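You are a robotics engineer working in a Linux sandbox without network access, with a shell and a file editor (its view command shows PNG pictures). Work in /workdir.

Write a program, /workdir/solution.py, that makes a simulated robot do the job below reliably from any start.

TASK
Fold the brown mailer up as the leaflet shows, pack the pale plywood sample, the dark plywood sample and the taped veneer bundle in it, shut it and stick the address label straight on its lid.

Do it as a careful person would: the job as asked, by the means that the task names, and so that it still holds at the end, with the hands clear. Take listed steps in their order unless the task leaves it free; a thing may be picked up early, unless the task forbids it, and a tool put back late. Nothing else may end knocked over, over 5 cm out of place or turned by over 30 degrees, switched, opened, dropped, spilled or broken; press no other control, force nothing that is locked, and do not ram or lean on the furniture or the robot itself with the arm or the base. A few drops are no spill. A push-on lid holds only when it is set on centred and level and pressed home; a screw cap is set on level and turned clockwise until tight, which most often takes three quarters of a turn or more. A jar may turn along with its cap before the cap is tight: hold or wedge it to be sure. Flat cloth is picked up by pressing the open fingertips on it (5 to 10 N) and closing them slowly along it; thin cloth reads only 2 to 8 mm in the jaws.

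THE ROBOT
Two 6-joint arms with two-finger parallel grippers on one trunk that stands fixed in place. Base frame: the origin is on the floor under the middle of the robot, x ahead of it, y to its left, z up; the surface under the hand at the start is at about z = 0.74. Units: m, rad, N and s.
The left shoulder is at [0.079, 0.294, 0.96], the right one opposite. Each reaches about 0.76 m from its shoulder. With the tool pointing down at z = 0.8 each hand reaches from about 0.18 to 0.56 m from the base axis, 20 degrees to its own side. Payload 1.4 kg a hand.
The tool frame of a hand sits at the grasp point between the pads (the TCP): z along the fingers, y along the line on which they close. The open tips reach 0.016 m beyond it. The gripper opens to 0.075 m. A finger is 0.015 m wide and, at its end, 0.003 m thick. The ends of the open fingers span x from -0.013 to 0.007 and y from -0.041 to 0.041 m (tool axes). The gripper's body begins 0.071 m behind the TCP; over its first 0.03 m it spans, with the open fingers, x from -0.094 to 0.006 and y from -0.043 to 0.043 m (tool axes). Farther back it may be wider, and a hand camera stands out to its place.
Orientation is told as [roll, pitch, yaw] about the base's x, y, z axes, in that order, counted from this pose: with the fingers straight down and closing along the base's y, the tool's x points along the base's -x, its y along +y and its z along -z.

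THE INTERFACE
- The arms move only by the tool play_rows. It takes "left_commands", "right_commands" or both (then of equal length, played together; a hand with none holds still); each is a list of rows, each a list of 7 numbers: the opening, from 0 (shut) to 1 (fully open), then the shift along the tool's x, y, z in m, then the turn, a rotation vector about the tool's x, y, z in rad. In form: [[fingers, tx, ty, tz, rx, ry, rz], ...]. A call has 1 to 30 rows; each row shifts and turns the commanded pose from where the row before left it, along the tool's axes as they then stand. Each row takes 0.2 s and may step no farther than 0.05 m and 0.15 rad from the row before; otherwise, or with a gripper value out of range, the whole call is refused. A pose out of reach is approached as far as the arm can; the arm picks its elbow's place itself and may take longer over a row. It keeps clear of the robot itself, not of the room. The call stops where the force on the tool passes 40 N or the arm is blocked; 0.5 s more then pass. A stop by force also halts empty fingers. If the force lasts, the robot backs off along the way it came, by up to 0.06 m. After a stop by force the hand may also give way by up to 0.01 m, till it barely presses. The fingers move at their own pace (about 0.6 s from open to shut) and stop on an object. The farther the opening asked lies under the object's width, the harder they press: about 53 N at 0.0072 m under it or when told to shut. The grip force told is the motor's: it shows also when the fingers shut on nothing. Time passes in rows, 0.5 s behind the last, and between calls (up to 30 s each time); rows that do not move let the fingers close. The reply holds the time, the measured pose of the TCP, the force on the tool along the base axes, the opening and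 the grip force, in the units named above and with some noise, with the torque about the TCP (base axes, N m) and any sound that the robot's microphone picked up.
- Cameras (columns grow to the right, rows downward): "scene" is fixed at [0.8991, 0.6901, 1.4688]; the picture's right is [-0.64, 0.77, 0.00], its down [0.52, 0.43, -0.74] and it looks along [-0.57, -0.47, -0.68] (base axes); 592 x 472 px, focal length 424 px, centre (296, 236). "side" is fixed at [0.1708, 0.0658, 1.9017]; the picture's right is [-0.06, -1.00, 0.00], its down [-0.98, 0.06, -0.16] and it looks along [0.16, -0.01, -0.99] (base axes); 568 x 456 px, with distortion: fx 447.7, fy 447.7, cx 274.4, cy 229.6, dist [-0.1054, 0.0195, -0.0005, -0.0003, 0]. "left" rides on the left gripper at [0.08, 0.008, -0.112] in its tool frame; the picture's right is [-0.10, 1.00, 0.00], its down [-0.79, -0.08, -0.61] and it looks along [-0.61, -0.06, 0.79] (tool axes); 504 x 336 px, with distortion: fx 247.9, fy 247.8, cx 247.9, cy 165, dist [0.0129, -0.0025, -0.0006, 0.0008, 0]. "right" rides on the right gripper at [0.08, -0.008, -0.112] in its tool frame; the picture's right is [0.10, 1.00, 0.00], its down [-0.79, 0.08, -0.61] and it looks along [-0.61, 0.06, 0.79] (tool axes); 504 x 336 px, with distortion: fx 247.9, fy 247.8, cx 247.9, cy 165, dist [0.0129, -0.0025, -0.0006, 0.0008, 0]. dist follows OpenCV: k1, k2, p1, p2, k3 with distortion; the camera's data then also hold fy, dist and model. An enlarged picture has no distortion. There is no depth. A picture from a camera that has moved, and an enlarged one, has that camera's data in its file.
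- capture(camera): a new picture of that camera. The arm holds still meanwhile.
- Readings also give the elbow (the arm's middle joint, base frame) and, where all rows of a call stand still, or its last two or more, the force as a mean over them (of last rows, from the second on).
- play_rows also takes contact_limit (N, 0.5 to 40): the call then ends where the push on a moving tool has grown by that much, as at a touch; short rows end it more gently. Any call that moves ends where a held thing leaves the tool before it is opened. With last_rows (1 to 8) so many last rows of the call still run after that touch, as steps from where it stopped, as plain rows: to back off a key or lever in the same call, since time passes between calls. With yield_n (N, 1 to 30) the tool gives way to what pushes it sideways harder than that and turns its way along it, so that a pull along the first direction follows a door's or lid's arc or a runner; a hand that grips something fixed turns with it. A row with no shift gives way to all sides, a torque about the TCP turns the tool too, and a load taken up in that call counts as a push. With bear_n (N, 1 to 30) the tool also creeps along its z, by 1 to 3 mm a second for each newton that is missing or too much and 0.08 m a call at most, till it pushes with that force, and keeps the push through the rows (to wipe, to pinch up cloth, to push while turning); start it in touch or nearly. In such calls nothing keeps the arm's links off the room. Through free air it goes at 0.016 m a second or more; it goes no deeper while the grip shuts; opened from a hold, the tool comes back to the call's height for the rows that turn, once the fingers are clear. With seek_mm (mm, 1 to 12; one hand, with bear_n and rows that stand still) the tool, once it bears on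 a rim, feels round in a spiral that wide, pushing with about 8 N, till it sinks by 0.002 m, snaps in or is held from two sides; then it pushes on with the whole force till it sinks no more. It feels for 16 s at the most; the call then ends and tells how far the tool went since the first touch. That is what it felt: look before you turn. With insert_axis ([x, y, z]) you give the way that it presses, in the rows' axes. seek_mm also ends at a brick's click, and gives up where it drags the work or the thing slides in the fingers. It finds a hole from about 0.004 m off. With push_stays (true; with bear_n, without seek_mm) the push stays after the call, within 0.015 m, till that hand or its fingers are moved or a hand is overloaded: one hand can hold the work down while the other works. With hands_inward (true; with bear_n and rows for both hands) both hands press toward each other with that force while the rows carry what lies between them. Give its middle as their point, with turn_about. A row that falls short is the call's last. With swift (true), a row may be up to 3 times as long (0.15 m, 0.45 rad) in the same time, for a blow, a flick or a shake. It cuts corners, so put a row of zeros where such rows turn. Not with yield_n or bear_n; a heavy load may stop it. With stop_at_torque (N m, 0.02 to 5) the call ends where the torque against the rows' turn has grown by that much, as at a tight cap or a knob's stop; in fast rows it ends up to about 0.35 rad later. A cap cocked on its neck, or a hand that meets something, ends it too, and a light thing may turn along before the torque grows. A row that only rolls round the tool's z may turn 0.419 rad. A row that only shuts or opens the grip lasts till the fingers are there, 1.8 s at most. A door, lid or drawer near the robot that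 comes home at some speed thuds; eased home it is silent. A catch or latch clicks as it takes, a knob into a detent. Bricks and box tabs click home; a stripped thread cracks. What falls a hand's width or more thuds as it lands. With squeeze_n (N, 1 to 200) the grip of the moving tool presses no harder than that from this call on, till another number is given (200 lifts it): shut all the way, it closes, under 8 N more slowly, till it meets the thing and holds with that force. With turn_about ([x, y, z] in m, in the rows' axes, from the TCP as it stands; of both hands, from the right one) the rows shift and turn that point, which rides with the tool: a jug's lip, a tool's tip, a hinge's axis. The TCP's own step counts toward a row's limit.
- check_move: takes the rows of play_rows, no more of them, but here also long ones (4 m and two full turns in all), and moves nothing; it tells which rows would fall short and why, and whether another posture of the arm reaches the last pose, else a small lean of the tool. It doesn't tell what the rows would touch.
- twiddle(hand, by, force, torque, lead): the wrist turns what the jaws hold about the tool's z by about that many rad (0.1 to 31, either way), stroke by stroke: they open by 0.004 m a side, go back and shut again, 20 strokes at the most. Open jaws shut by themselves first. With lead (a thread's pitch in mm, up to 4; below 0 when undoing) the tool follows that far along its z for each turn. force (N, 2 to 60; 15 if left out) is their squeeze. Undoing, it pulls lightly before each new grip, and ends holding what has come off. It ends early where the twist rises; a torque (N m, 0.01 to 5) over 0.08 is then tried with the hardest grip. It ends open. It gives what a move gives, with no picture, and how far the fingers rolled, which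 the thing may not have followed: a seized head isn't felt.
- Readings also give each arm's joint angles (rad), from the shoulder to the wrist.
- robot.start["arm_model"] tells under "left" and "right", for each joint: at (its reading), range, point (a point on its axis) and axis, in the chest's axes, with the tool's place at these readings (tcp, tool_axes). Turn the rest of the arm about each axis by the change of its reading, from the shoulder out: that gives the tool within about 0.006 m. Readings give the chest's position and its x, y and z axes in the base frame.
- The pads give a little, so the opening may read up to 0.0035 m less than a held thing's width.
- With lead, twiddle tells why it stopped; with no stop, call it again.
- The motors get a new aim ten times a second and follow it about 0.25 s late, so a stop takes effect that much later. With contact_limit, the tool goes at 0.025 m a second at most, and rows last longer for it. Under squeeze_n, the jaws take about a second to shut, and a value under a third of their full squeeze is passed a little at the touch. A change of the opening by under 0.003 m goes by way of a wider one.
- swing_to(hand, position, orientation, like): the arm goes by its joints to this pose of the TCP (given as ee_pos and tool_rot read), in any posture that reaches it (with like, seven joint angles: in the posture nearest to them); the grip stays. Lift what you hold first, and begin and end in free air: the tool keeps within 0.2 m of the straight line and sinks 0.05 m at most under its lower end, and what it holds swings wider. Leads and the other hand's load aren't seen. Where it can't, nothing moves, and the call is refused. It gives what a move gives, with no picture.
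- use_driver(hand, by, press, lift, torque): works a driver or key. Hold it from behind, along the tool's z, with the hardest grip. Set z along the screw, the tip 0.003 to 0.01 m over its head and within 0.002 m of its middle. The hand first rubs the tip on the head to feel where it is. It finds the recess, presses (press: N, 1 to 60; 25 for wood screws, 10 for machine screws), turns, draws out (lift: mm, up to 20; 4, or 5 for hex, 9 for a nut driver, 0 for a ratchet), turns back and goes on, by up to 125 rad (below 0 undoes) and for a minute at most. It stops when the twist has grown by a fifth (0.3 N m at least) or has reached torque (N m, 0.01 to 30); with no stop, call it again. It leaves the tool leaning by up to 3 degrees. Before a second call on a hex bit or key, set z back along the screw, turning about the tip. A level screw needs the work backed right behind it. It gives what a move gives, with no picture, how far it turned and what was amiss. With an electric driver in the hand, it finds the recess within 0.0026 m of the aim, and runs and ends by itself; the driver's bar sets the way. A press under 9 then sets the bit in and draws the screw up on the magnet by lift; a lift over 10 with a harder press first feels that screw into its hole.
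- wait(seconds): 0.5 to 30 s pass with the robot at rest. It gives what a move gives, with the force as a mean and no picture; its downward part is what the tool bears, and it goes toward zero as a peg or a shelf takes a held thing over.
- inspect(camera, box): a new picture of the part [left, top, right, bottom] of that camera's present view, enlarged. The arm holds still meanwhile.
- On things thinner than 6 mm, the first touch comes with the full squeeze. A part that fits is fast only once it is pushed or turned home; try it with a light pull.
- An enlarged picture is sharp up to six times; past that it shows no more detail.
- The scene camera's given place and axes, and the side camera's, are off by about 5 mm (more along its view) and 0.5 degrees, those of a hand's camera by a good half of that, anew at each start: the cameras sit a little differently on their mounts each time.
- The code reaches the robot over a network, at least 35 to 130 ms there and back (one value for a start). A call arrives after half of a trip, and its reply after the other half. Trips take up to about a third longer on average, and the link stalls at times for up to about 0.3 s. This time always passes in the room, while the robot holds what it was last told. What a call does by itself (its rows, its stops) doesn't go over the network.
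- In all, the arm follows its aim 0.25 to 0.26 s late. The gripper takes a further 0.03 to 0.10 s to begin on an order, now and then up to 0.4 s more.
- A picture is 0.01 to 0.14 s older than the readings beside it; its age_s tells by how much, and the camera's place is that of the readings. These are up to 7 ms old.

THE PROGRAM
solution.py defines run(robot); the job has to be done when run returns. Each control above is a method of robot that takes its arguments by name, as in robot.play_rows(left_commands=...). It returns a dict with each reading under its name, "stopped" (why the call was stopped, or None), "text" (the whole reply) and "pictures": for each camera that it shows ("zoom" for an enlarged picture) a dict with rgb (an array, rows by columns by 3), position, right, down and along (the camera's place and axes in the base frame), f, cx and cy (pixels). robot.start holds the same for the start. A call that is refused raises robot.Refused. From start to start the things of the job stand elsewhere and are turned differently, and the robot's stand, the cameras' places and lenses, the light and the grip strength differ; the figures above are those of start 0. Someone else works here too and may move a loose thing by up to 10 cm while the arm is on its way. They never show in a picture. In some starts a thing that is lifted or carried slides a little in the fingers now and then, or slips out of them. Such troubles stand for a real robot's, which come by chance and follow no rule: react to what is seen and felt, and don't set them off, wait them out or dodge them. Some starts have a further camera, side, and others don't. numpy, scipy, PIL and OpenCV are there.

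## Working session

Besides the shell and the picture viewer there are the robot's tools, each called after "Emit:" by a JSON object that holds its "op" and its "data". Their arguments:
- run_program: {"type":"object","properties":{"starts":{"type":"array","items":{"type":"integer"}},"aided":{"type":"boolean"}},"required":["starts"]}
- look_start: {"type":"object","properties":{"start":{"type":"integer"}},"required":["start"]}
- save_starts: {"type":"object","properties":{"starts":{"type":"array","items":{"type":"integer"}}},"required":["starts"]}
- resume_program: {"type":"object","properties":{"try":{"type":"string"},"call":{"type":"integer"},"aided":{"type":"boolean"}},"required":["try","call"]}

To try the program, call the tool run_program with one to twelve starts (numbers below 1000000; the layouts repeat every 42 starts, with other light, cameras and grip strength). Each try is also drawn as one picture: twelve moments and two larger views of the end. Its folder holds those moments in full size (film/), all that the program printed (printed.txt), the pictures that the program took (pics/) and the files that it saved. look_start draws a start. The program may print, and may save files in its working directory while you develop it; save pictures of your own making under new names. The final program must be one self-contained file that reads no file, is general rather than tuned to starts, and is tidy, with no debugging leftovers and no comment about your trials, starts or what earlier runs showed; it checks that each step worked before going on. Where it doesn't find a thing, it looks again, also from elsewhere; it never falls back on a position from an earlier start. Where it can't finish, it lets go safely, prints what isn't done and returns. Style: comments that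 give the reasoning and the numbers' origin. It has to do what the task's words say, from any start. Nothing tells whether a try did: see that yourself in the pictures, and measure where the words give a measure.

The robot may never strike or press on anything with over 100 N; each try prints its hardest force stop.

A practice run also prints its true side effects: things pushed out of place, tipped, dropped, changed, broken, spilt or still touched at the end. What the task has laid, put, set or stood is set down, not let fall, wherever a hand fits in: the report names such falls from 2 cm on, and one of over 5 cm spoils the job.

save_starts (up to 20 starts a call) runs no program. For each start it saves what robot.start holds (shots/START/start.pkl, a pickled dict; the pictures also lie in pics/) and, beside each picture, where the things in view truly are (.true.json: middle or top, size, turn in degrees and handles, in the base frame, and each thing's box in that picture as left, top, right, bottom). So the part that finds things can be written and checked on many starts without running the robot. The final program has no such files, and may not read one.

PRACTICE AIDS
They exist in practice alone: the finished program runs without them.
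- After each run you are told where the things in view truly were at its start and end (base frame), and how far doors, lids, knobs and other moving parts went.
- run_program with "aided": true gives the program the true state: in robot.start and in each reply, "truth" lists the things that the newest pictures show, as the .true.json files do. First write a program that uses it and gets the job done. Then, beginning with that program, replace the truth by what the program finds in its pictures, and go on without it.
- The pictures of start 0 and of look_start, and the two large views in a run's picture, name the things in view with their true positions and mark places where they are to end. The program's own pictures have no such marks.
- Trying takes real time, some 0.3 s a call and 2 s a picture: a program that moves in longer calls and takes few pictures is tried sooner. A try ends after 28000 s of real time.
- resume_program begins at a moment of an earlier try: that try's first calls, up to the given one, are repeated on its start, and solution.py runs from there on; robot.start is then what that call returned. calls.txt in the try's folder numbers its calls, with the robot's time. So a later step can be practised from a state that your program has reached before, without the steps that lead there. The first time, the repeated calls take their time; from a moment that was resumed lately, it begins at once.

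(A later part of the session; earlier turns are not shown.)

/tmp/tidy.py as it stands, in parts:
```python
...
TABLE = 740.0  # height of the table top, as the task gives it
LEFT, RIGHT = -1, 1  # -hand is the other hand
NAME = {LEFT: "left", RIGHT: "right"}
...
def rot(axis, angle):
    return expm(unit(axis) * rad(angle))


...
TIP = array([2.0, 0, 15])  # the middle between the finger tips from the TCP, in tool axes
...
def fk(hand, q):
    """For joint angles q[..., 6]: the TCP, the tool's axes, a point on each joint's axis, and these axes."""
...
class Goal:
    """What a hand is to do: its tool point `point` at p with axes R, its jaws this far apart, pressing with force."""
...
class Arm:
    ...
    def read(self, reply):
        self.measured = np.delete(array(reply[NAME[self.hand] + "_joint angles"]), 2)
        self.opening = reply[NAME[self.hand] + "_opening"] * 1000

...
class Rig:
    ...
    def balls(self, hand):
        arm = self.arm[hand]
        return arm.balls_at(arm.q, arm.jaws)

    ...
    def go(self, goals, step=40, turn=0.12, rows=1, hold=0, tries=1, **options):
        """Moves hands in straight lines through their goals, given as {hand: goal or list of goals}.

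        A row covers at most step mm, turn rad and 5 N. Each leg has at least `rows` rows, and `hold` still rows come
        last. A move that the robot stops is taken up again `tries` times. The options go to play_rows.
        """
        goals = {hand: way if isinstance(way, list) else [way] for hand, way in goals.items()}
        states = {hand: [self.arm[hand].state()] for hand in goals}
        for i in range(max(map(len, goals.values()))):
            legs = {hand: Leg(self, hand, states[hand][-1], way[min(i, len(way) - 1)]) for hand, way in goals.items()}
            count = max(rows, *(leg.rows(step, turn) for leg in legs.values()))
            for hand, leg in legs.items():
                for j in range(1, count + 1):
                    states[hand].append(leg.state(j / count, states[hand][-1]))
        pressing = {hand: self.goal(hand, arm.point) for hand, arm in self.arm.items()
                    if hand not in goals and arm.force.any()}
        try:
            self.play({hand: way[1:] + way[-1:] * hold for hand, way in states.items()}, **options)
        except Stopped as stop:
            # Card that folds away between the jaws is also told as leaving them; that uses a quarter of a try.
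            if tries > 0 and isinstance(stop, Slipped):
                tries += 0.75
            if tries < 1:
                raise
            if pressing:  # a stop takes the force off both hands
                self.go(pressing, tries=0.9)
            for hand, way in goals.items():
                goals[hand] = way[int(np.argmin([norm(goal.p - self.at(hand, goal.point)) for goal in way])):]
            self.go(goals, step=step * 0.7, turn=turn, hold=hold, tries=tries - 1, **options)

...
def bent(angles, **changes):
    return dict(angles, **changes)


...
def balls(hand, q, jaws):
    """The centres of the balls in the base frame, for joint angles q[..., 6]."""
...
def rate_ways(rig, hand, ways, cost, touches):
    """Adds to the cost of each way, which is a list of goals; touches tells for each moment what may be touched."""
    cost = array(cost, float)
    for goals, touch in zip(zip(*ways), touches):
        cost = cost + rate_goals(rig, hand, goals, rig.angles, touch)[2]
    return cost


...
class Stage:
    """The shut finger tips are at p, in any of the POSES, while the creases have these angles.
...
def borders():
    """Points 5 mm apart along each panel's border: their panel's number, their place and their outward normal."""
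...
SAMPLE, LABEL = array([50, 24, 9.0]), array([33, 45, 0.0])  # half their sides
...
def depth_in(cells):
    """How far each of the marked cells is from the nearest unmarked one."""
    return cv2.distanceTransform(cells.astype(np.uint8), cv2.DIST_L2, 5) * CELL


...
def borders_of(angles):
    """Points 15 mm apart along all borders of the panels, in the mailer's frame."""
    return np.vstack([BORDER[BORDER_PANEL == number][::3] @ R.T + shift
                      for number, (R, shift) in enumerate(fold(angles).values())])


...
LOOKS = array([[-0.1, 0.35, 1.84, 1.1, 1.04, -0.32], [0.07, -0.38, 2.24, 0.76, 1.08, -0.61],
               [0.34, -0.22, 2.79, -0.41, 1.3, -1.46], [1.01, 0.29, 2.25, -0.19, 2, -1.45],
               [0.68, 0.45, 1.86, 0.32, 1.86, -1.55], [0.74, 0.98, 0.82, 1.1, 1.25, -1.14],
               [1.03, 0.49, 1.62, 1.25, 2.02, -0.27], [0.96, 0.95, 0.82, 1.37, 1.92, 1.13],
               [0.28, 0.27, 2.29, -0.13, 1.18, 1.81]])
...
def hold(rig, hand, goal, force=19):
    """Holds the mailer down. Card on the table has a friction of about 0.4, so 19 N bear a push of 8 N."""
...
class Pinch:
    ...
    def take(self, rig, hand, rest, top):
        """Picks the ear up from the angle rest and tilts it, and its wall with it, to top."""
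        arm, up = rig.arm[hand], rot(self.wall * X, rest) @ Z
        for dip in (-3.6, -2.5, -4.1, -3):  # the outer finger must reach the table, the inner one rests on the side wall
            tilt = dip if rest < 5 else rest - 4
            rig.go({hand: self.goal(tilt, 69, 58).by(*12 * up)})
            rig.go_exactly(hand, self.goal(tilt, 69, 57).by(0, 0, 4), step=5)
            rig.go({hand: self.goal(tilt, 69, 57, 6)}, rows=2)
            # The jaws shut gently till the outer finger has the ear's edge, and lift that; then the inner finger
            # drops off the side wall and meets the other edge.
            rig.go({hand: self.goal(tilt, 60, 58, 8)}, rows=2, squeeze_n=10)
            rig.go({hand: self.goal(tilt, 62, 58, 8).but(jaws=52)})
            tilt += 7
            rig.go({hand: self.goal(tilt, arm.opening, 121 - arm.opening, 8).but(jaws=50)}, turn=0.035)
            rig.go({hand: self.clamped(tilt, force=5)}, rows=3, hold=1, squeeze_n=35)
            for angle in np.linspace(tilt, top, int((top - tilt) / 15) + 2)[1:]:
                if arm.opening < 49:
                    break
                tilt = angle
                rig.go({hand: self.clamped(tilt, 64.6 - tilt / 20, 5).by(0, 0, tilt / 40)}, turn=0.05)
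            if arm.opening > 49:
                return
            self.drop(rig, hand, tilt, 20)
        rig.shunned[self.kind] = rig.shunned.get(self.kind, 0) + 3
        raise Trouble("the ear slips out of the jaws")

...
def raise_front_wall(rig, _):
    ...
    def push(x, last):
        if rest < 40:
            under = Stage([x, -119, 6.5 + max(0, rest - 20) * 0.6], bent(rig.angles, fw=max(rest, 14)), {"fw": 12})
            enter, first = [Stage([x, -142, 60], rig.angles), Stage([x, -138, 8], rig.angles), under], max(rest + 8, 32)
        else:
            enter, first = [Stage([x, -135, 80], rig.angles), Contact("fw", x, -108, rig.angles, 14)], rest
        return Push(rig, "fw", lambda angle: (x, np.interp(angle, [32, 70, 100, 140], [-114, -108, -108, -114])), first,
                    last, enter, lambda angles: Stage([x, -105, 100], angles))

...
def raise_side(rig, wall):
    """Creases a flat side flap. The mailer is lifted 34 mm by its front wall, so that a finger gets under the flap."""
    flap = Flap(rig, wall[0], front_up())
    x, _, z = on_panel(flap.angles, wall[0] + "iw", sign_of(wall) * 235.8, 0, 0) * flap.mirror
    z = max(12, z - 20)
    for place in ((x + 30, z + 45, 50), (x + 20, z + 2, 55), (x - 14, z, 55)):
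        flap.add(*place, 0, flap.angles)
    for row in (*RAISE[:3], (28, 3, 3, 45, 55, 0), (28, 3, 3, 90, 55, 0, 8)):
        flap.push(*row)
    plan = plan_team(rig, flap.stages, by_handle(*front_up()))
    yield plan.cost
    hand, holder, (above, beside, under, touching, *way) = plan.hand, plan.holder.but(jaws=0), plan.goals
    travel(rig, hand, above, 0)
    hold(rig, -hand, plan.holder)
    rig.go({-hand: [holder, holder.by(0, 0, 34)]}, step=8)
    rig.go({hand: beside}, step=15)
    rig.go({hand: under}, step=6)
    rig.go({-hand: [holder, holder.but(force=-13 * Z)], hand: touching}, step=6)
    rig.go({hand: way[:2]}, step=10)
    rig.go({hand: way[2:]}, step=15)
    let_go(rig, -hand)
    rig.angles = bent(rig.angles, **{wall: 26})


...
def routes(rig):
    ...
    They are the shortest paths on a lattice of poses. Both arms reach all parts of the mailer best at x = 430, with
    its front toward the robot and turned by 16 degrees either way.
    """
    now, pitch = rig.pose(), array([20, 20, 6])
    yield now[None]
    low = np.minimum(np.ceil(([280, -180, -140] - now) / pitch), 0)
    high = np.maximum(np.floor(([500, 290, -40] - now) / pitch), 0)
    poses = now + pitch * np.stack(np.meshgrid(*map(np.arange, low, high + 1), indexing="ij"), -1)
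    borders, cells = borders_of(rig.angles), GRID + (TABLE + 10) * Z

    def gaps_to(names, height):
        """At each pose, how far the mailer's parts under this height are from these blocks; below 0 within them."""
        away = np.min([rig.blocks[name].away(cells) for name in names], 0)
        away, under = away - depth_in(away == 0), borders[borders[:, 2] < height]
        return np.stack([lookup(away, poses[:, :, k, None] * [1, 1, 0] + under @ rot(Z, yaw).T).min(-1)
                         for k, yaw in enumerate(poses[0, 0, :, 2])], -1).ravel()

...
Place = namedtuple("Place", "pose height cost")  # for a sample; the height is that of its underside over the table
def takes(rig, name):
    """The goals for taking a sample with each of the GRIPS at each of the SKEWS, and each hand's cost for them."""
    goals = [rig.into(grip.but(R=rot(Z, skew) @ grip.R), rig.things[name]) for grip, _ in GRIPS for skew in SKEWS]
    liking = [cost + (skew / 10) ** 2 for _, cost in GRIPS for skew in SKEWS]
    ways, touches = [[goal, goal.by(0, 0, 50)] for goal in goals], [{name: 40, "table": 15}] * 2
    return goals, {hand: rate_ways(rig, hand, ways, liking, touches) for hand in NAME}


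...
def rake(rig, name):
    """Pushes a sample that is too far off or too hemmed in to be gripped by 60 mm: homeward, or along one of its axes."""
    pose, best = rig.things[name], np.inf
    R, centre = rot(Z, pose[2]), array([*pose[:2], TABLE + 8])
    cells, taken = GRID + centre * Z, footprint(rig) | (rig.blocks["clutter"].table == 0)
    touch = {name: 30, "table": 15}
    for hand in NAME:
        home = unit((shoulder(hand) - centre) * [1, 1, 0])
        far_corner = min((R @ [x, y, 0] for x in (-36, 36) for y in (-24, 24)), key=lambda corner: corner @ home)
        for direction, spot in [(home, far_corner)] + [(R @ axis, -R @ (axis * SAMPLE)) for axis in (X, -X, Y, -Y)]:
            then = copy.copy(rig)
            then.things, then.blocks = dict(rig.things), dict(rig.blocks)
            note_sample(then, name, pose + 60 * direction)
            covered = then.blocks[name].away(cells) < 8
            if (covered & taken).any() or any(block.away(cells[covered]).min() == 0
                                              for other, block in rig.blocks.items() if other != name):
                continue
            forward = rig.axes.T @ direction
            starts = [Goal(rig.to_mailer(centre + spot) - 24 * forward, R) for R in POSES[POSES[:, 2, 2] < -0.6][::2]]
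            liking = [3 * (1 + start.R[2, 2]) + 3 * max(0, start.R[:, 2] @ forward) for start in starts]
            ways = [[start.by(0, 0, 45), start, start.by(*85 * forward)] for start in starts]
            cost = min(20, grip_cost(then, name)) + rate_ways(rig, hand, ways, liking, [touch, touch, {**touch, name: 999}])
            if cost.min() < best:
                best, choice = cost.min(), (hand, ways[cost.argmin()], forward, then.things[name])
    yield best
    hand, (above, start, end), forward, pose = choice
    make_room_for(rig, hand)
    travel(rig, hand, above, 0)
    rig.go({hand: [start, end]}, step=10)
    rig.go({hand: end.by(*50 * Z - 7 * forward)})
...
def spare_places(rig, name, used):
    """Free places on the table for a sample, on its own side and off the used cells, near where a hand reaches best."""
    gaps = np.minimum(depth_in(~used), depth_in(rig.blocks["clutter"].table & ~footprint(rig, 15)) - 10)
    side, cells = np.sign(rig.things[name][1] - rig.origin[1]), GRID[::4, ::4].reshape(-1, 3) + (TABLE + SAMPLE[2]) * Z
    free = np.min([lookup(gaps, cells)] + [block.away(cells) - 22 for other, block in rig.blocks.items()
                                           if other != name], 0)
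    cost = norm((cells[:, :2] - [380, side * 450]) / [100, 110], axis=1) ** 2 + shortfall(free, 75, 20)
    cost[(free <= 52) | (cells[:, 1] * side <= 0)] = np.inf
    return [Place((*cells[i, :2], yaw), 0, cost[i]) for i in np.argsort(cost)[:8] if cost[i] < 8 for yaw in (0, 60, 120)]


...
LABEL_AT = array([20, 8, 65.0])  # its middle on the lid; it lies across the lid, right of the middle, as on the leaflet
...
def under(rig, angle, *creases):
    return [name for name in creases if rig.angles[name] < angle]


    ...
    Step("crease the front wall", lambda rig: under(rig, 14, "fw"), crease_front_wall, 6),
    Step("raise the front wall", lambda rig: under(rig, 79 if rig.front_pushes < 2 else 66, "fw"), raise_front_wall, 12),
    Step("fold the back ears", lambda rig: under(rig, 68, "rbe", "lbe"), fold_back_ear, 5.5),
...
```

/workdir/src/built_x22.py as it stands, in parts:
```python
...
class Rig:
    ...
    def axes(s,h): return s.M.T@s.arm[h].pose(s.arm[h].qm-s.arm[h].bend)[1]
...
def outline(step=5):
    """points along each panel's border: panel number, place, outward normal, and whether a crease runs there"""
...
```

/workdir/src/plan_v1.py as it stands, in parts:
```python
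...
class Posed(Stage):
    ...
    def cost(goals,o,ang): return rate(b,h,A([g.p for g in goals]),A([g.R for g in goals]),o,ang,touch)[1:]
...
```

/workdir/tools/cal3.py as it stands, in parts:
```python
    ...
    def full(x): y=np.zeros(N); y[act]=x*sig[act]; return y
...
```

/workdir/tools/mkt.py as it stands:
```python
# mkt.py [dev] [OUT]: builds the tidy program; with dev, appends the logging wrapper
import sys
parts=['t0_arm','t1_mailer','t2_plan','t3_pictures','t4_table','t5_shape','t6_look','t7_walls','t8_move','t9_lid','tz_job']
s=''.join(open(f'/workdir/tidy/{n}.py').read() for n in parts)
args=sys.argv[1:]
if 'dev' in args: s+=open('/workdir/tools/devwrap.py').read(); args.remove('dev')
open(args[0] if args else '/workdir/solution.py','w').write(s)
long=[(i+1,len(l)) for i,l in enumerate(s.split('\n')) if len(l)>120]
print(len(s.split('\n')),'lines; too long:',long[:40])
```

```bash
cd /workdir; cat tidy/t9_lid.py; sed -n 230,245p tidy/t3_pictures.py; grep -n "placed" tidy/t1_mailer.py; grep -n "hold\b" tidy/t2_plan.py
```

```text
# ======================================================================================================================
# The lid
# ======================================================================================================================

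def fold_wing(rig, wing):
    """Folds a wing of the lid so far that it stays beyond 90 degrees; else it would land on the side wall.

    The fingers take it low down, where they have little leverage on the lid. Still they draw the lid forward at first
    and push it back later, by the angles in giving.
    """
    def giving(angle):
        share = np.cos(rad(angle)) * min(1, (angle - rest) / 20)
        return {"l": rig.angles["l"] + (11 if share > 0 else 7) * share,
                "bw": rig.angles["bw"] + max(0, share) * (91 - rig.angles["bw"]) / 2}

    def clear(angles):
        return Stage(hinge.at(angles[wing], hinge.radius + 30, 28) + 25 * Z, angles)

    spot, rest = (sign_of(wing) * 137, 180), rig.angles[wing]
    hinge = Hinge(rig.angles, wing, *spot)
    push = Push(rig, wing, lambda _: spot, rest, 160, [clear(rig.angles), Contact(wing, *spot, rig.angles, 16)], clear,
                front_up(88), giving)
    return fold_by_pushing(rig, [[push]], stride=16, most=4, dwell=12)


def tuck_stages(rig, top):
    """The jaws take the tuck flap by its faces, bend it to top with the lid leaning back, and ease it forward."""
    def stage(angles, jaws, back=0):
        (flap, shift), goals = fold(angles)["tf"], []
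        for lean, x, y, side, camera in ways:
            fingers, across = flap @ [-side * np.sin(rad(lean)), -np.cos(rad(lean)), 0], camera * flap[:, 2]
            goals.append(Goal(flap @ [side * x, y, 1.5] + shift - back * fingers,
                              np.c_[np.cross(across, fingers), across, fingers], jaws))
        return Posed(goals, angles, {"tf": 90}, [(way[0] / 90) ** 2 / 6 for way in ways])

    # The tips stay 16 mm from the crease; a leaning hand grips nearer to the corner, so that its body clears the edge.
    ways = [(*grip, side, camera) for grip in ((0, 0, 260), (10, 20, 260), (20, 25, 261), (30, 30, 262), (40, 36, 263),
                                               (50, 42, 264), (60, 48, 266)) for side in (1, -1) for camera in (1, -1)]
    path = [rig.angles]
    for end in ({"tf": top, "l": -8}, {"tf": 0.6 * top - 3, "l": 0}):
        start = path[-1]
        count = int(max(abs(a - start[name]) for name, a in end.items()) / 25) + 1
        path += [bent(start, **{name: start[name] + (a - start[name]) * i / count for name, a in end.items()})
                 for i in range(1, count + 1)]
    return [stage(path[0], 28, 62), stage(path[0], 28), *(stage(angles, 3) for angles in path[1:]),
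            stage(path[-1], 18), stage(path[-1], 18, 62)]


def fold_tuck_flap(rig, _):
    """Creases the tuck flap, so that the jaws can later straddle the lid's edge. The samples weigh the mailer down."""
    for top in (95, 88, 80):
        plan = plan_solo(rig, tuck_stages(rig, top))
        if plan.hand:
            break
    yield plan.cost
    hand, (above, at, *way, opened, away), stages = plan.hand, plan.goals, plan.stages[2:-2]
    make_room_for(rig, hand)
    travel(rig, hand, above, 28)
    rig.go({hand: at}, step=12)
    rig.grip(hand, 0, hold=3, squeeze_n=45)
    for goal, stage in zip(way, stages):  # pressing toward the lid's hinge keeps the mailer on the table
        rig.go({hand: goal.but(jaws=0, force=-3 * fold(stage.angles)["l"][0][:, 1])}, step=10, turn=0.08)
        if stage.angles["tf"] > top - 1:
            rig.wait(14)
    rig.go({hand: way[-1].but(jaws=0)})
    rig.go({hand: opened}, hold=2, squeeze_n=200)
    rig.go({hand: away}, step=15)
    rig.angles = stages[-1].angles


WEDGE = 44  # jaws this far apart, astride the lid's edge, keep the tuck flap at its stop of 115 degrees


def closing_stages(rig):
    """The open jaws straddle the lid's front edge, one tip on the lid and one on the tuck flap.

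    They first bend the flap in, and then take the lid down till the flap is behind the front wall. At last the tip on
    the lid presses it shut, while the jaws open.
    """
    def add(lid, flap, tilt, place):
        """place(angles, across, off) gives the place of the lid's finger, the opening and the force.

        across is the line from the other finger to that one, and off is how far a leaning tip stays off the card.
        """
        angles = bent(rig.angles, l=lid, tf=flap, fw=90, bw=np.interp(lid - first, [0, 25], [rig.angles["bw"], 85]))
        goals = []
        for x, lean, camera, more in ways:
            R = rot(X, tilt + more) @ rot(Y, lean) @ frame(-Z, camera * X)
            across = R[:, 1] * np.sign(R[1, 1])
            p, jaws, force = place(angles, across, 5 * abs(np.sin(rad(lean))))
            goals.append(Goal(p + x * X, R, jaws, force, TIP + R.T @ across * jaws / 2))
        cost = [((lean / 30) ** 2 + abs(x) / 50 + more / 16) / 10 for x, lean, _, more in ways]
        stages.append(Posed(goals, angles, {"l": 70, "tf": 70}, cost))

    def astride(radius, wider):
        """One tip is on the flap at this radius. The other one is `wider` off the lid, or else they form the wedge."""
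        def place(angles, across, off):
            lid, flap = fold(angles)["l"][0], fold(angles)["tf"][0]
            tip = on_panel(angles, "tf", 0, 244.2 + radius, -off)
            jaws = (on_panel(angles, "l", 0, 200, -off) - tip) @ lid[:, 2] / (across @ lid[:, 2])
            if wider:
                jaws = min(75, jaws + wider)
                return tip + jaws * across, jaws, 0.68 * moment("tf", angles["tf"], rest) / radius * flap[:, 2]
            tip = tip + flap[:, 1] * (jaws - WEDGE) * (across @ lid[:, 2]) / (flap[:, 1] @ lid[:, 2])
            # The force shuts the lid. As much of it points to the hinge as the table's friction (0.38, with 2 N of
            # weight) bears, which keeps the fold between the jaws.
            force, inward = 0.72 * moment("l", angles["l"], 0) / 95 * lid[:, 2], -lid[:, 1]
            bearable = (0.38 * (2 - force[2]) - force[1]) / max(inward[1] + 0.38 * inward[2], 0.1)
            return tip + WEDGE * across, WEDGE, force + inward * min(5, bearable)

        return place

    def on_lid(radius, jaws):
        return lambda angles, _, off: (on_panel(angles, "l", 0, 124.3 + radius, -off), jaws,
                                       4 * fold(angles)["l"][0][:, 2])

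    def drawn_back(far):
        stages[-1].goals = [goal.by(*-far * goal.R[:, 2], force=0 * Z) for goal in stages[-1].goals]

    ways = list(product((0, 35, -35), (0, 15, -15, 30, -30, 40, -40), (1, -1), (0, 8)))
    stages, first, rest = [], rig.angles["l"], min(rig.angles["tf"], 55)
    for far in (40, 8):
        add(first, rest, max(0, first - 8), astride(34, 24))
        drawn_back(far)
    for lid, flap, radius, wider in ((8, 65, 47.5, 15), (12, 85, 50, 10), (12, 102, 43, 4), (18, 113, 42, 0),
                                     (32, 116, 42, 0), (45, 116, 42, 0), (57, 116, 42, 0), (67, 116, 42, 0),
                                     (72, 112, 42, 0)):
        # Pushing the flap takes the lid along, and the more so the less the flap has been creased.
        lid = max(lid, first + 0.7 * lid) + 0.35 * (50 - rest) if wider else max(lid, first + 0.5 * lid)
        add(lid, flap, max(0, lid - 25, first - 8), astride(radius, wider))
    for lid, radius, tilt, jaws in ((72, 87, 30, WEDGE), (72, 86, 15, 52), (74, 83, 15, 75), (78, 80, 15, 75),
                                    (83, 78, 15, 75), (89, 78, 15, 75), (90, 78, 5, 75)):
        add(lid, 90, tilt, on_lid(radius, jaws))
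    drawn_back(45)
    return stages


def shut_lid(rig, _):
    """Shuts the lid. The shut mailer has no handle to be slid by, so it has to stand well for the label too."""
    cost = plan_label(rig.posed(l=90, tf=90))[0]
    plan = plan_solo(rig, closing_stages(rig)) if cost < np.inf else Plan()
    yield max(plan.cost, cost / 2)
    hand, (above, at, *way, away) = plan.hand, plan.goals
    arm, extra = rig.arm[hand], 0 * Z
    make_room_for(rig, hand)
    travel(rig, hand, above, above.jaws)
    rig.go({hand: at}, step=12)
    for goal, angles in zip(way, (stage.angles for stage in plan.stages[2:])):
        wedged, lid = angles["tf"] > 110, fold(angles)["l"][0]
        if not wedged and arm.jaws == WEDGE and arm.opening > WEDGE + 3:  # the fold has spread the jaws
            rig.grip(hand, arm.opening + 4)
            goal = goal.but(jaws=max(goal.jaws, arm.jaws))
        for _ in range(1 if angles["l"] < 70 else 3):  # the flap's way behind the front wall needs the most care
            rig.go({hand: goal.but(force=goal.force + extra)}, step=7, turn=0.07)
            wanted = extra + (0.3 if angles["l"] < 70 else 0.6) * rig.missing_force(hand)
            if wedged:  # the force toward the hinge is at its limit already
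                wanted += lid[:, 1] * (np.clip(wanted @ lid[:, 1], -1, 0) - wanted @ lid[:, 1])
            change, extra = norm(wanted - extra), at_most(wanted, 5)
            if change < 0.35:
                break
        if angles["tf"] == 102 and (rig.at(hand, goal.point) - goal.p)[2] > 9:
            raise Trouble("the tuck flap does not bend")
        if angles["tf"] == 113 and arm.opening > WEDGE + 7:
            raise Trouble("the tuck flap has slipped between the jaws")
    rig.go({hand: goal.but(p=rig.at(hand, goal.point), force=-12 * Z)})
    rig.wait(15)  # the lid's crease sets, so that the flap's friction holds it
    rig.go({hand: goal.but(p=rig.at(hand, goal.point), force=0 * Z)})
    rig.go({hand: away}, step=10)
    rig.angles = bent(rig.angles, l=180 - rig.angles["bw"], tf=90)


# ======================================================================================================================
# The label
# ======================================================================================================================

LABEL_AT = array([20, 8, 65.0])  # its middle on the lid; it lies across the lid, right of the middle, as on the leaflet
SLOPES = (5, 15, 25, 35, 45, 52)  # at which the right hand may hold it; 25 degrees peel and lay best


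def plan_laying(rig, holds, liking=(0,)):
    """Plans for the best of the holds: its cost, its number, the right hand's way down and the left hand's pin.

    A hold is the tool's axes in those of the label, and the middle of the label's far edge from the finger tips. That
    edge touches the lid first and the hand comes down round it, so that the label lies down flat and straight.
    """
    def arc(R, edge, slope):
        return [Goal(LABEL_AT + [-edge[0], LABEL[1] - edge[1] * np.cos(a), edge[1] * np.sin(a) + up], rot(X, -slope) @ R)
                for a, up in zip(rad([slope, *np.linspace(slope, 3.5, 5)]), (35, 0, 0, 0, 0, 0))]

    ways, touch = [arc(R, edge, slope) for R, edge in holds for slope in SLOPES], {"l": 20}
    liking = [cost + ((slope - 25) / 18) ** 2 for cost in liking for slope in SLOPES]
    costs = rate_ways(rig, RIGHT, [[way[0], way[-1], way[-1].by(0, -45, 40)] for way in ways], liking, [touch] * 3)
    pins = [Goal(LABEL_AT + [0, 22, 3], R, 40) for R in LEANS]
    _, B, pin_costs = rate_goals(rig, LEFT, pins, rig.angles, touch)
    pin_costs += 3 * np.abs(LEANS[:, 1, 1]) + 4 * (1 + LEANS[:, 2, 2])  # best upright, with the tips across the label
    best = np.inf, None, None, None
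    for i in np.argsort(costs)[:16]:
        if costs[i] >= best[0]:
            break
        _, layer, _ = rate_goals(rig, RIGHT, [ways[i][-1], ways[i][-1].by(0, -40, 4)], rig.angles, touch)
        total = costs[i] + pin_costs + crowd(np.min([apart(B, other) for other in layer], 0) - 10)
        if total.min() < best[0]:
            best = total.min(), i // len(SLOPES), ways[i], pins[total.argmin()]
    return best


def close_to_feeder(blocks):
    """The blocks for a hand that takes the label: the feeder without its margin, and not the label."""
    feeder = copy.copy(blocks["feeder"])
    feeder.half = array([60, 59, 38], np.float32)
    return {name: feeder if name == "feeder" else block for name, block in blocks.items() if name != "label"}


def plan_label(rig):
    """Plans the label's whole trip: its cost, the right hand's way at the feeder and on the lid, and the pin.

    The jaws take the free end, bend it straight across its length and peel it off in that line, so nothing twists it.
    """
    def peel(R, slope):
        take = Goal([0, -HELD, LABEL_Z - TABLE], rot(X, -slope) @ R, max(28, slope - 22))
        rise = rad(max(slope, 25))
        off = length * array([0, 1 - np.cos(rise), np.sin(rise)])
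        goals = (take.by(*-35 * (R if slope < 60 else take.R)[:, 2]), take, take.by(*0.4 * off, jaws=0),
                 take.by(*off + 35 * Z, jaws=0))
        return [rig.into(goal, rig.things["label"]) for goal in goals]

    rig = copy.copy(rig)
    rig.blocks = close_to_feeder(rig.blocks)
    length, slopes = HELD + LABEL[1], (*SLOPES, 60, 68)
    grips = [(skew, rot(Z, skew) @ aim(90, 90, roll)) for skew in range(-50, 51, 10) for roll in (90, -90)]
    ways = [peel(R, slope) for _, R in grips for slope in slopes]
    liking = [((slope - 25) / 18) ** 2 + (skew / 28) ** 2 for skew, _ in grips for slope in slopes]
    costs = rate_ways(rig, RIGHT, ways, liking, [{"feeder": 20}] * 4).reshape(len(grips), -1)
    cost, i, way_down, pin = plan_laying(rig, [(R, length * Y) for _, R in grips], costs.min(1))
    return cost, pin and ways[i * len(slopes) + costs[i].argmin()], way_down, pin


def fetch_label(rig):
    """Looks at the feeder again, since it may have been moved, and peels the label off."""
    gaze(rig, RIGHT, array([*rig.things["label"][:2], LABEL_Z]), 230)
    views = [snap(rig, "right")]
    pose, share = fit_label(views, find_label(views)[0])
    if share < 0.4 or norm((pose - rig.things["label"])[:2]) > 150:
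        raise Trouble("the label is not on its feeder")
    note_label(rig, pose)
    cost, way, way_down, pin = plan_label(rig)
    if cost == np.inf:
        raise Trouble("no hand can bring the label to the lid")
    before, take, *off = way
    rig.blocks = dict(close_to_feeder(rig.blocks), label=Block([*pose[:2], LABEL_Z], pose[2], [*LABEL[:2], 1]))
    make_room_for(rig, RIGHT)
    travel(rig, RIGHT, before, before.jaws)
    del rig.blocks["label"]
    rig.go({RIGHT: take}, step=10)
    rig.grip(RIGHT, 0, hold=4, squeeze_n=20)
    rig.label_plan = way_down, pin
    rig.go({RIGHT: off}, step=6)


def held_label(rig, slope):
    """How the label hangs in the right hand, as a hold for plan_laying, or None; slope is how it should hang."""
    grip = Goal(rig.to_base(rig.at(RIGHT)), rig.axes @ rot(X, -slope))
    middle, cameras = grip.p + HELD * grip.R[:, 1], list(rig.fixed)
    with suppress(Trouble):
        gaze(rig, LEFT, middle, 300, 60)
        cameras.append("left")
    x, share = fit_sheet([snap(rig, camera, middle + 80 * BOTH_WAYS) for camera in cameras], grip)
    if share < 0.25:
        return None
    left, right = (sheet(grip, x, LABEL * [[-1, 1, 0], [1, 1, 0]]) - grip.p) @ rig.axes
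    edge = (left + right) / 2
    axes = frame(np.cross(right - left, edge), right - left)
    return axes.T @ rig.tool_axes(RIGHT), edge @ axes


def lay_label(rig):
    """Lays the held label on the lid. It clings to the fingers, so the left hand pins it while the right lets go."""
    way, pin = rig.label_plan
    make_room_for(rig, RIGHT)
    travel(rig, RIGHT, way[0], load=40)
    for _ in range(2):  # it may have turned in the jaws as it came off the feeder
        rig.go_exactly(RIGHT, way[0], 1.5, step=15)
        hang = held_label(rig, deg(np.arccos(abs(way[0].R[2, 1]))))
        _, _, new_way, new_pin = plan_laying(rig, [hang]) if hang else [None] * 4
        if not new_way:
            break
        turn, way, pin = deg(norm(logm(way[0].R.T @ new_way[0].R))), new_way, new_pin
        rig.go({RIGHT: way[0].by(0, 0, 10)}, step=15)
        if turn < 6:
            break
    rig.go_exactly(RIGHT, way[0].by(0, 0, -25), 1.5, step=10)
    rig.label_plan, rig.label_laid = None, True
    rig.go({RIGHT: way[1:]}, step=6)
    hold(rig, LEFT, pin, 10)
    rig.grip(RIGHT, 10, hold=3)
    rig.go({RIGHT: [way[-1].by(0, -24, 1, jaws=10), way[-1].by(0, -40, 4, jaws=10)]}, step=3)
    let_go(rig, LEFT)
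    make_room_for(rig, RIGHT)
    rig.go({RIGHT: way[-1].by(0, -45, 40, jaws=40)})


def smooth_label(rig):
    """The parted finger tips press the label on with 10 N, from its middle toward its ends."""
    Rs = [R for R in LEANS if R[2, 2] < -0.8 and abs(R[0, 1]) > 0.9]
    liking = [6 * (1 + R[2, 2]) + 20 * abs(R[2, 1]) for R in Rs]  # both tips are to touch
    plan = plan_solo(rig, [Posed([Goal(LABEL_AT + [0, y, up], R, 44) for R in Rs], rig.angles, {"l": 20}, liking)
                           for y, up in ((0, 41.5), (-38, 2.5), (38, 2.5))])
    if not plan.hand:
        raise Trouble("no hand can press the label on")
    hand, on = plan.hand, plan.goals[0].by(0, 0, -40)
    make_room_for(rig, hand)
    travel(rig, hand, on.by(0, 0, 40), 44)
    for y in (0, -18, -38, 18, 38):
        rig.go({hand: [on.by(0, y, 10), on.by(0, y, 1), on.by(0, y, 0, force=-10 * Z)]}, step=10, hold=1)
        rig.go({hand: [on.by(0, y, 1), on.by(0, y, 10)]})
    rig.go({hand: on.by(0, 0, 45)})


def stick_label(rig, _):
    """Sticks the label on, going on from where an earlier attempt ended, and looks whether it is there."""
    yield 0
    if not rig.label_laid:
        if not rig.label_plan:
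            fetch_label(rig)
        lay_label(rig)
    smooth_label(rig)
    park(rig)
    middle, wanted = rig.to_base(LABEL_AT), array(rig.base_pose(*LABEL_AT[:2], 0))
    views = gazes(rig, [middle[:2]], 260, middle[2])
    views += [snap(rig, camera, middle + 80 * BOTH_WAYS) for camera in rig.fixed]
    pose, share = fit_block(views, wanted, LABEL, middle[2], paling, ends_paper)
    rig.label_laid = share > 0.3
    if not rig.label_laid:
        raise Trouble("the label is not on the lid")
    rig.label_askew = abs(pose[2] - wanted[2])



def find_blank(views):
    """The pose of the flat blank, and a score up to 1.

    Its shape is slid and turned over the pictures as laid on the table, then fitted to the edges together with the
    cameras' errors.
    """
    cells = np.stack(np.meshgrid(np.arange(-100, 1000, 5), np.arange(-650, 650, 5), [TABLE], indexing="ij"), -1)[:, :, 0]
    votes = 0
    for view in views:
        U = view.pixel(cells)
        colours, seen = view.sample(U), view.within(U) & ((cells - view.p) @ view.R[:, 2] > 50)
        votes = votes + (is_card(colours) * 1.0 - is_table(colours)) * seen
    votes = np.clip(votes, -1, 1).astype(np.float32)
    patch = np.stack(np.meshgrid(*[np.arange(-350, 351, 5.0)] * 2, indexing="ij"), -1)
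    card = on_card(patch.reshape(-1, 2)).reshape(patch.shape[:2]).astype(np.float32)
73:    angles, placed = dict(angle_items), {}
77:            placed[name] = R, hinge - R @ hinge
80:            R_parent, shift = placed[parent]
81:            placed[name] = R_parent @ R, R_parent @ (hinge - R @ hinge) + shift
82:    return placed
286:    holds(rig, hand, stages) lists the ways to hold as (cost, goal, balls), the cheapest first.
331:        for hold in sorted(found, key=lambda hold: hold[0]):
332:            if all(np.abs(hold[2] - other[2])[BEHIND < 200].max() > 45 for other in unlike):
333:                unlike.append(hold)
```

```bash
cd /workdir; cat > tools/sub2.py <<'EOF'
def sub(f,*pairs):
    p=f'/workdir/tidy/{f}.py'; s=open(p).read()
    for a,b in zip(pairs[::2],pairs[1::2]):
        assert s.count(a)==1,(f,a,s.count(a)); s=s.replace(a,b)
    open(p,'w').write(s)
EOF
python3 - <<'EOF'
import re
exec(open('/workdir/tools/sub2.py').read())
sub('t3_pictures','''    cells = np.stack(np.meshgrid(np.arange(-100, 1000, 5), np.arange(-650, 650, 5), [TABLE], indexing="ij"), -1)[:, :, 0]
    votes = 0
''','''    xs, ys = np.meshgrid(np.arange(-100, 1000, 5), np.arange(-650, 650, 5), indexing="ij")
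    cells, votes = np.stack([xs, ys, np.full(xs.shape, TABLE)], -1), 0
''')
sub('t7_walls','''        for dip in (-3.6, -2.5, -4.1, -3):  # the outer finger must reach the table, the inner one rests on the side wall''',
'''        for dip in (-3.6, -2.5, -4.1, -3):  # the outer finger is to reach the table, the inner one lies on the card''',
'''            under = Stage([x, -119, 6.5 + max(0, rest - 20) * 0.6], bent(rig.angles, fw=max(rest, 14)), {"fw": 12})
            enter, first = [Stage([x, -142, 60], rig.angles), Stage([x, -138, 8], rig.angles), under], max(rest + 8, 32)''',
'''            below = Stage([x, -119, 6.5 + max(0, rest - 20) * 0.6], bent(rig.angles, fw=max(rest, 14)), {"fw": 12})
            enter, first = [Stage([x, -142, 60], rig.angles), Stage([x, -138, 8], rig.angles), below], max(rest + 8, 32)''',
'(above, beside, under, touching, *way)','(above, beside, below, touching, *way)',
'rig.go({hand: under}, step=6)','rig.go({hand: below}, step=6)')
sub('t8_move','''"""Pushes a sample that is too far off or too hemmed in to be gripped by 60 mm: homeward, or along one of its axes."""''',
'''"""Where a sample is too far off or too hemmed in to be gripped, pushes it 60 mm homeward or along an axis."""''',
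'''    touch = {name: 30, "table": 15}
    for hand in NAME:
        home''','''    touches = [{name: far, "table": 15} for far in (30, 30, 999)]
    for hand in NAME:
        home''',
'rate_ways(rig, hand, ways, liking, [touch, touch, {**touch, name: 999}])','rate_ways(rig, hand, ways, liking, touches)',
'''    return [Place((*cells[i, :2], yaw), 0, cost[i]) for i in np.argsort(cost)[:8] if cost[i] < 8 for yaw in (0, 60, 120)]''',
'''    return [Place((*cells[i, :2], yaw), 0, cost[i])
            for i in np.argsort(cost)[:8] if cost[i] < 8 for yaw in (0, 60, 120)]''',
'borders, cells = borders_of(rig.angles)','outline, cells = borders_of(rig.angles)',
'away, under = away - depth_in(away == 0), borders[borders[:, 2] < height]','away, points = away - depth_in(away == 0), outline[outline[:, 2] < height]',
'+ under @ rot(Z, yaw).T','+ points @ rot(Z, yaw).T')
sub('t9_lid','''        return [Goal(LABEL_AT + [-edge[0], LABEL[1] - edge[1] * np.cos(a), edge[1] * np.sin(a) + up], rot(X, -slope) @ R)
''','''        touching, held = LABEL_AT + [-edge[0], LABEL[1], 0], rot(X, -slope) @ R
        return [Goal(touching + [0, -edge[1] * np.cos(a), edge[1] * np.sin(a) + up], held)
''')
sub('tz_job','''lambda rig: under(rig, 79 if rig.front_pushes < 2 else 66, "fw"), raise_front_wall, 12),''','''lambda rig: under(rig, 66 if rig.front_pushes > 1 else 79, "fw"),
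         raise_front_wall, 12),''')
s=open('/workdir/tidy/t1_mailer.py').read().split('\n')
for i in (72,76,79,80,81): s[i]=s[i].replace('placed','poses')
open('/workdir/tidy/t1_mailer.py','w').write('\n'.join(s))
sub('t2_plan','''for hold in sorted(found, key=lambda hold: hold[0]):
            if all(np.abs(hold[2]''','''for press in sorted(found, key=lambda press: press[0]):
            if all(np.abs(press[2]''','unlike.append(hold)','unlike.append(press)')
# the rows that stand still
for f in 't0_arm t7_walls t8_move t9_lid t2_plan'.split():
    p=f'/workdir/tidy/{f}.py'; s=open(p).read()
    s=s.replace('hold=hold','still=still').replace('hold=','still=').replace('`hold` still rows come','`still` rows at rest come').replace('way[-1:] * hold','way[-1:] * still')
    open(p,'w').write(s)
EOF
python3 tools/mkt.py /tmp/tidy.py; python3 tools/undef.py /tmp/tidy.py; cat tidy/t1_mailer.py; python3 - <<'EOF'
exec(open('/tmp/tidy.py').read())
for q in LOOKS: 
    p,R,_,_=fk(RIGHT,q); print((p+R@TIP-[0,0,740]).round(), balls(RIGHT,q,75)[:,2].min()-740)
EOF
```

```text
3500 lines; too long: []
unused {'hand', 'rig'} ['Posed', 'poses']
unused {'angle'} ['Push', '<lambda>']
unused globals ['__builtins__', '__doc__', 'run']
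# ======================================================================================================================
# The mailer
# ======================================================================================================================

def mirrored(half):
    return half + [(-x, y) for x, y in half[::-1]]


def side_panels(side, sign):
    """The panels that the right side ("r", 1) and the left side ("l", -1) each have."""
    def panel(parent, crease, outline):
        return parent, (sign * crease, 0), (sign, 0), [(sign * x, y) for x, y in outline]

    ear = [(100, 66), (154.6, 66), (158.6, 70), (158.6, 107.6), (133.4, 121.2), (100, 123.6)]
    return {
        side + "fe": panel("fw", 100, [(x, -y) for x, y in ear]),
        side + "be": panel("bw", 100, ear),
        side + "ow": panel("base", 103.3, [(103.3, -63.2), (166.3, -63.2), (166.3, 63.2), (103.3, 63.2)]),
        side + "wt": panel(side + "ow", 166.3, [(166.3, -59), (173.1, -59), (173.1, 59), (166.3, 59)]),
        side + "iw": panel(side + "wt", 173.1, [(173.1, -58.8), (235.8, -56.2), (235.8, 56.2), (173.1, 58.8)]),
        side + "lw": panel("l", 92, [(92, 238.8), (147, 220), (147, 178.8), (132.6, 155.6), (120.6, 140.8),
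                                     (110.6, 133.6), (100.6, 129.6), (92, 128.4)]),
    }


# The die cut, as measured on the flat blank; the card is 3 mm thick. For each panel: the panel that it hangs on, a
# point of the crease between them, the direction from there into the panel, and its outline.
# fw is the front wall, bw the back wall, l the lid and tf its tuck flap. After r or l for the side, fe and be are the
# front and back ear, ow, wt and iw the outer wall, wall top and inner wall, and lw is the lid's wing.
TUCK_CORNER = [(65.2 + 23 * np.cos(a), 280.2 + 23 * np.sin(a)) for a in rad(np.linspace(0, 90, 4))]
PANELS = {
    "base": (None, None, None, mirrored([(103.3, -61.5), (103.3, 61.5)])),
    "fw": ("base", (0, -61.5), (0, -1),
           mirrored([(0, -114.6), (7.8, -117.8), (11, -125.6), (101.2, -125.6), (101.2, -61.5)])[:-1]),
    "bw": ("base", (0, 61.5), (0, 1), mirrored([(101.2, 61.5), (101.2, 124.3)])),
    "l": ("bw", (0, 124.3), (0, 1), mirrored([(93.4, 124.3), (93.4, 244.2)])),
    "tf": ("l", (0, 244.2), (0, 1), mirrored([(88.2, 244.2)] + TUCK_CORNER)),
    **side_panels("r", 1),
    **side_panels("l", -1),
}

# A crease is a spring that yields when it is bent far; its stiffness (N m per rad) goes with its length.
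STIFFNESS = {"fw": 0.45, "bw": 0.5, "l": 0.45, "tf": 0.43, "fe": 0.145, "be": 0.145, "ow": 0.3, "wt": 0.3, "iw": 0.3,
             "lw": 0.27}


def moment(name, angle, rest):
    """The moment (N mm) that holds a crease at this angle; it yields once it is 10 + 0.36 * angle from its rest."""
    stiffness = STIFFNESS.get(name) or STIFFNESS[name[1:]]
    return 1000 * stiffness * rad(max(0, min(angle - rest, 0.36 * angle + 10)))


def sprung(angle):
    """Where a crease comes to rest after it has been held at this angle: to stand upright it must go to some 145."""
    return max(0, min(0.6 * angle, 0.75 * (angle - 18)))


def sign_of(name):
    return 1 if name[0] == "r" else -1


def bent(angles, **changes):
    return dict(angles, **changes)


def fold(angles):
    """For each panel, the rotation and shift that take its flat points to where they are at these angles."""
    return folded(tuple(angles.items()))


@lru_cache(4096)
def folded(angle_items):
    angles, poses = dict(angle_items), {}
    for name, (parent, crease, outward, _) in PANELS.items():
        if parent is None:  # the lid's weight can tip the base up about its back crease, by the angle "tilt"
            R, hinge = rot(-X, angles.get("tilt", 0)), array([0, 61.5, 1.5])
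            poses[name] = R, hinge - R @ hinge
        else:
            R, hinge = rot([outward[1], -outward[0], 0], angles.get(name, 0)), array([*crease, 1.5])
            R_parent, shift = poses[parent]
            poses[name] = R_parent @ R, R_parent @ (hinge - R @ hinge) + shift
    return poses


def on_panel(angles, name, x, y, z=1.5):
    """Where a point of the flat blank is at these angles; z is 0 on the outer face and 3 on the inner one."""
    R, shift = fold(angles)[name]
    return R @ array([x, y, z]) + shift


class Hinge:
    """The crease of a panel, abreast of the panel's point x, y, with polar coordinates round it."""

    def __init__(self, angles, name, x, y):
        parent, crease, outward, _ = PANELS[name]
        R, shift = fold(angles)[parent]
        self.name = name
        self.radius = (array([x, y]) - crease) @ outward
        self.centre = R @ [*(array([x, y]) - self.radius * array(outward)), 1.5] + shift
        self.flat, self.normal = R @ [*outward, 0], R[:, 2]

    def outward(self, angle):
        return self.flat * np.cos(rad(angle)) + self.normal * np.sin(rad(angle))

    def at(self, angle, radius, off):
        """The point at this radius that lies off mm from the outer face of the panel, when it has this angle."""
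        return self.centre + radius * self.outward(angle) - (off + 1.5) * self.outward(angle + 90)

    def polar(self, p, off):
        """The inverse of at: the angle and the radius."""
        along, up = (p - self.centre) @ self.flat, (p - self.centre) @ self.normal
        radius = np.hypot(along, up)
        angle = deg(np.arctan2(up, along) + np.arcsin(min(1, (off + 1.5) / radius)))
        return (angle + 90) % 360 - 90, radius


[ 333. -247.  146.] 133.01819
[ 319. -219.  220.] 223.42957
[ 398. -176.  155.] 126.85022
[391.   7. 146.] 120.64642
[486. -79. 132.] 117.17859
[443.  74. 113.] 117.06848
[287. -96. 162.] 152.21039
[347.  70. 125.] 127.01666
[443. -75. 140.] 118.75928
```

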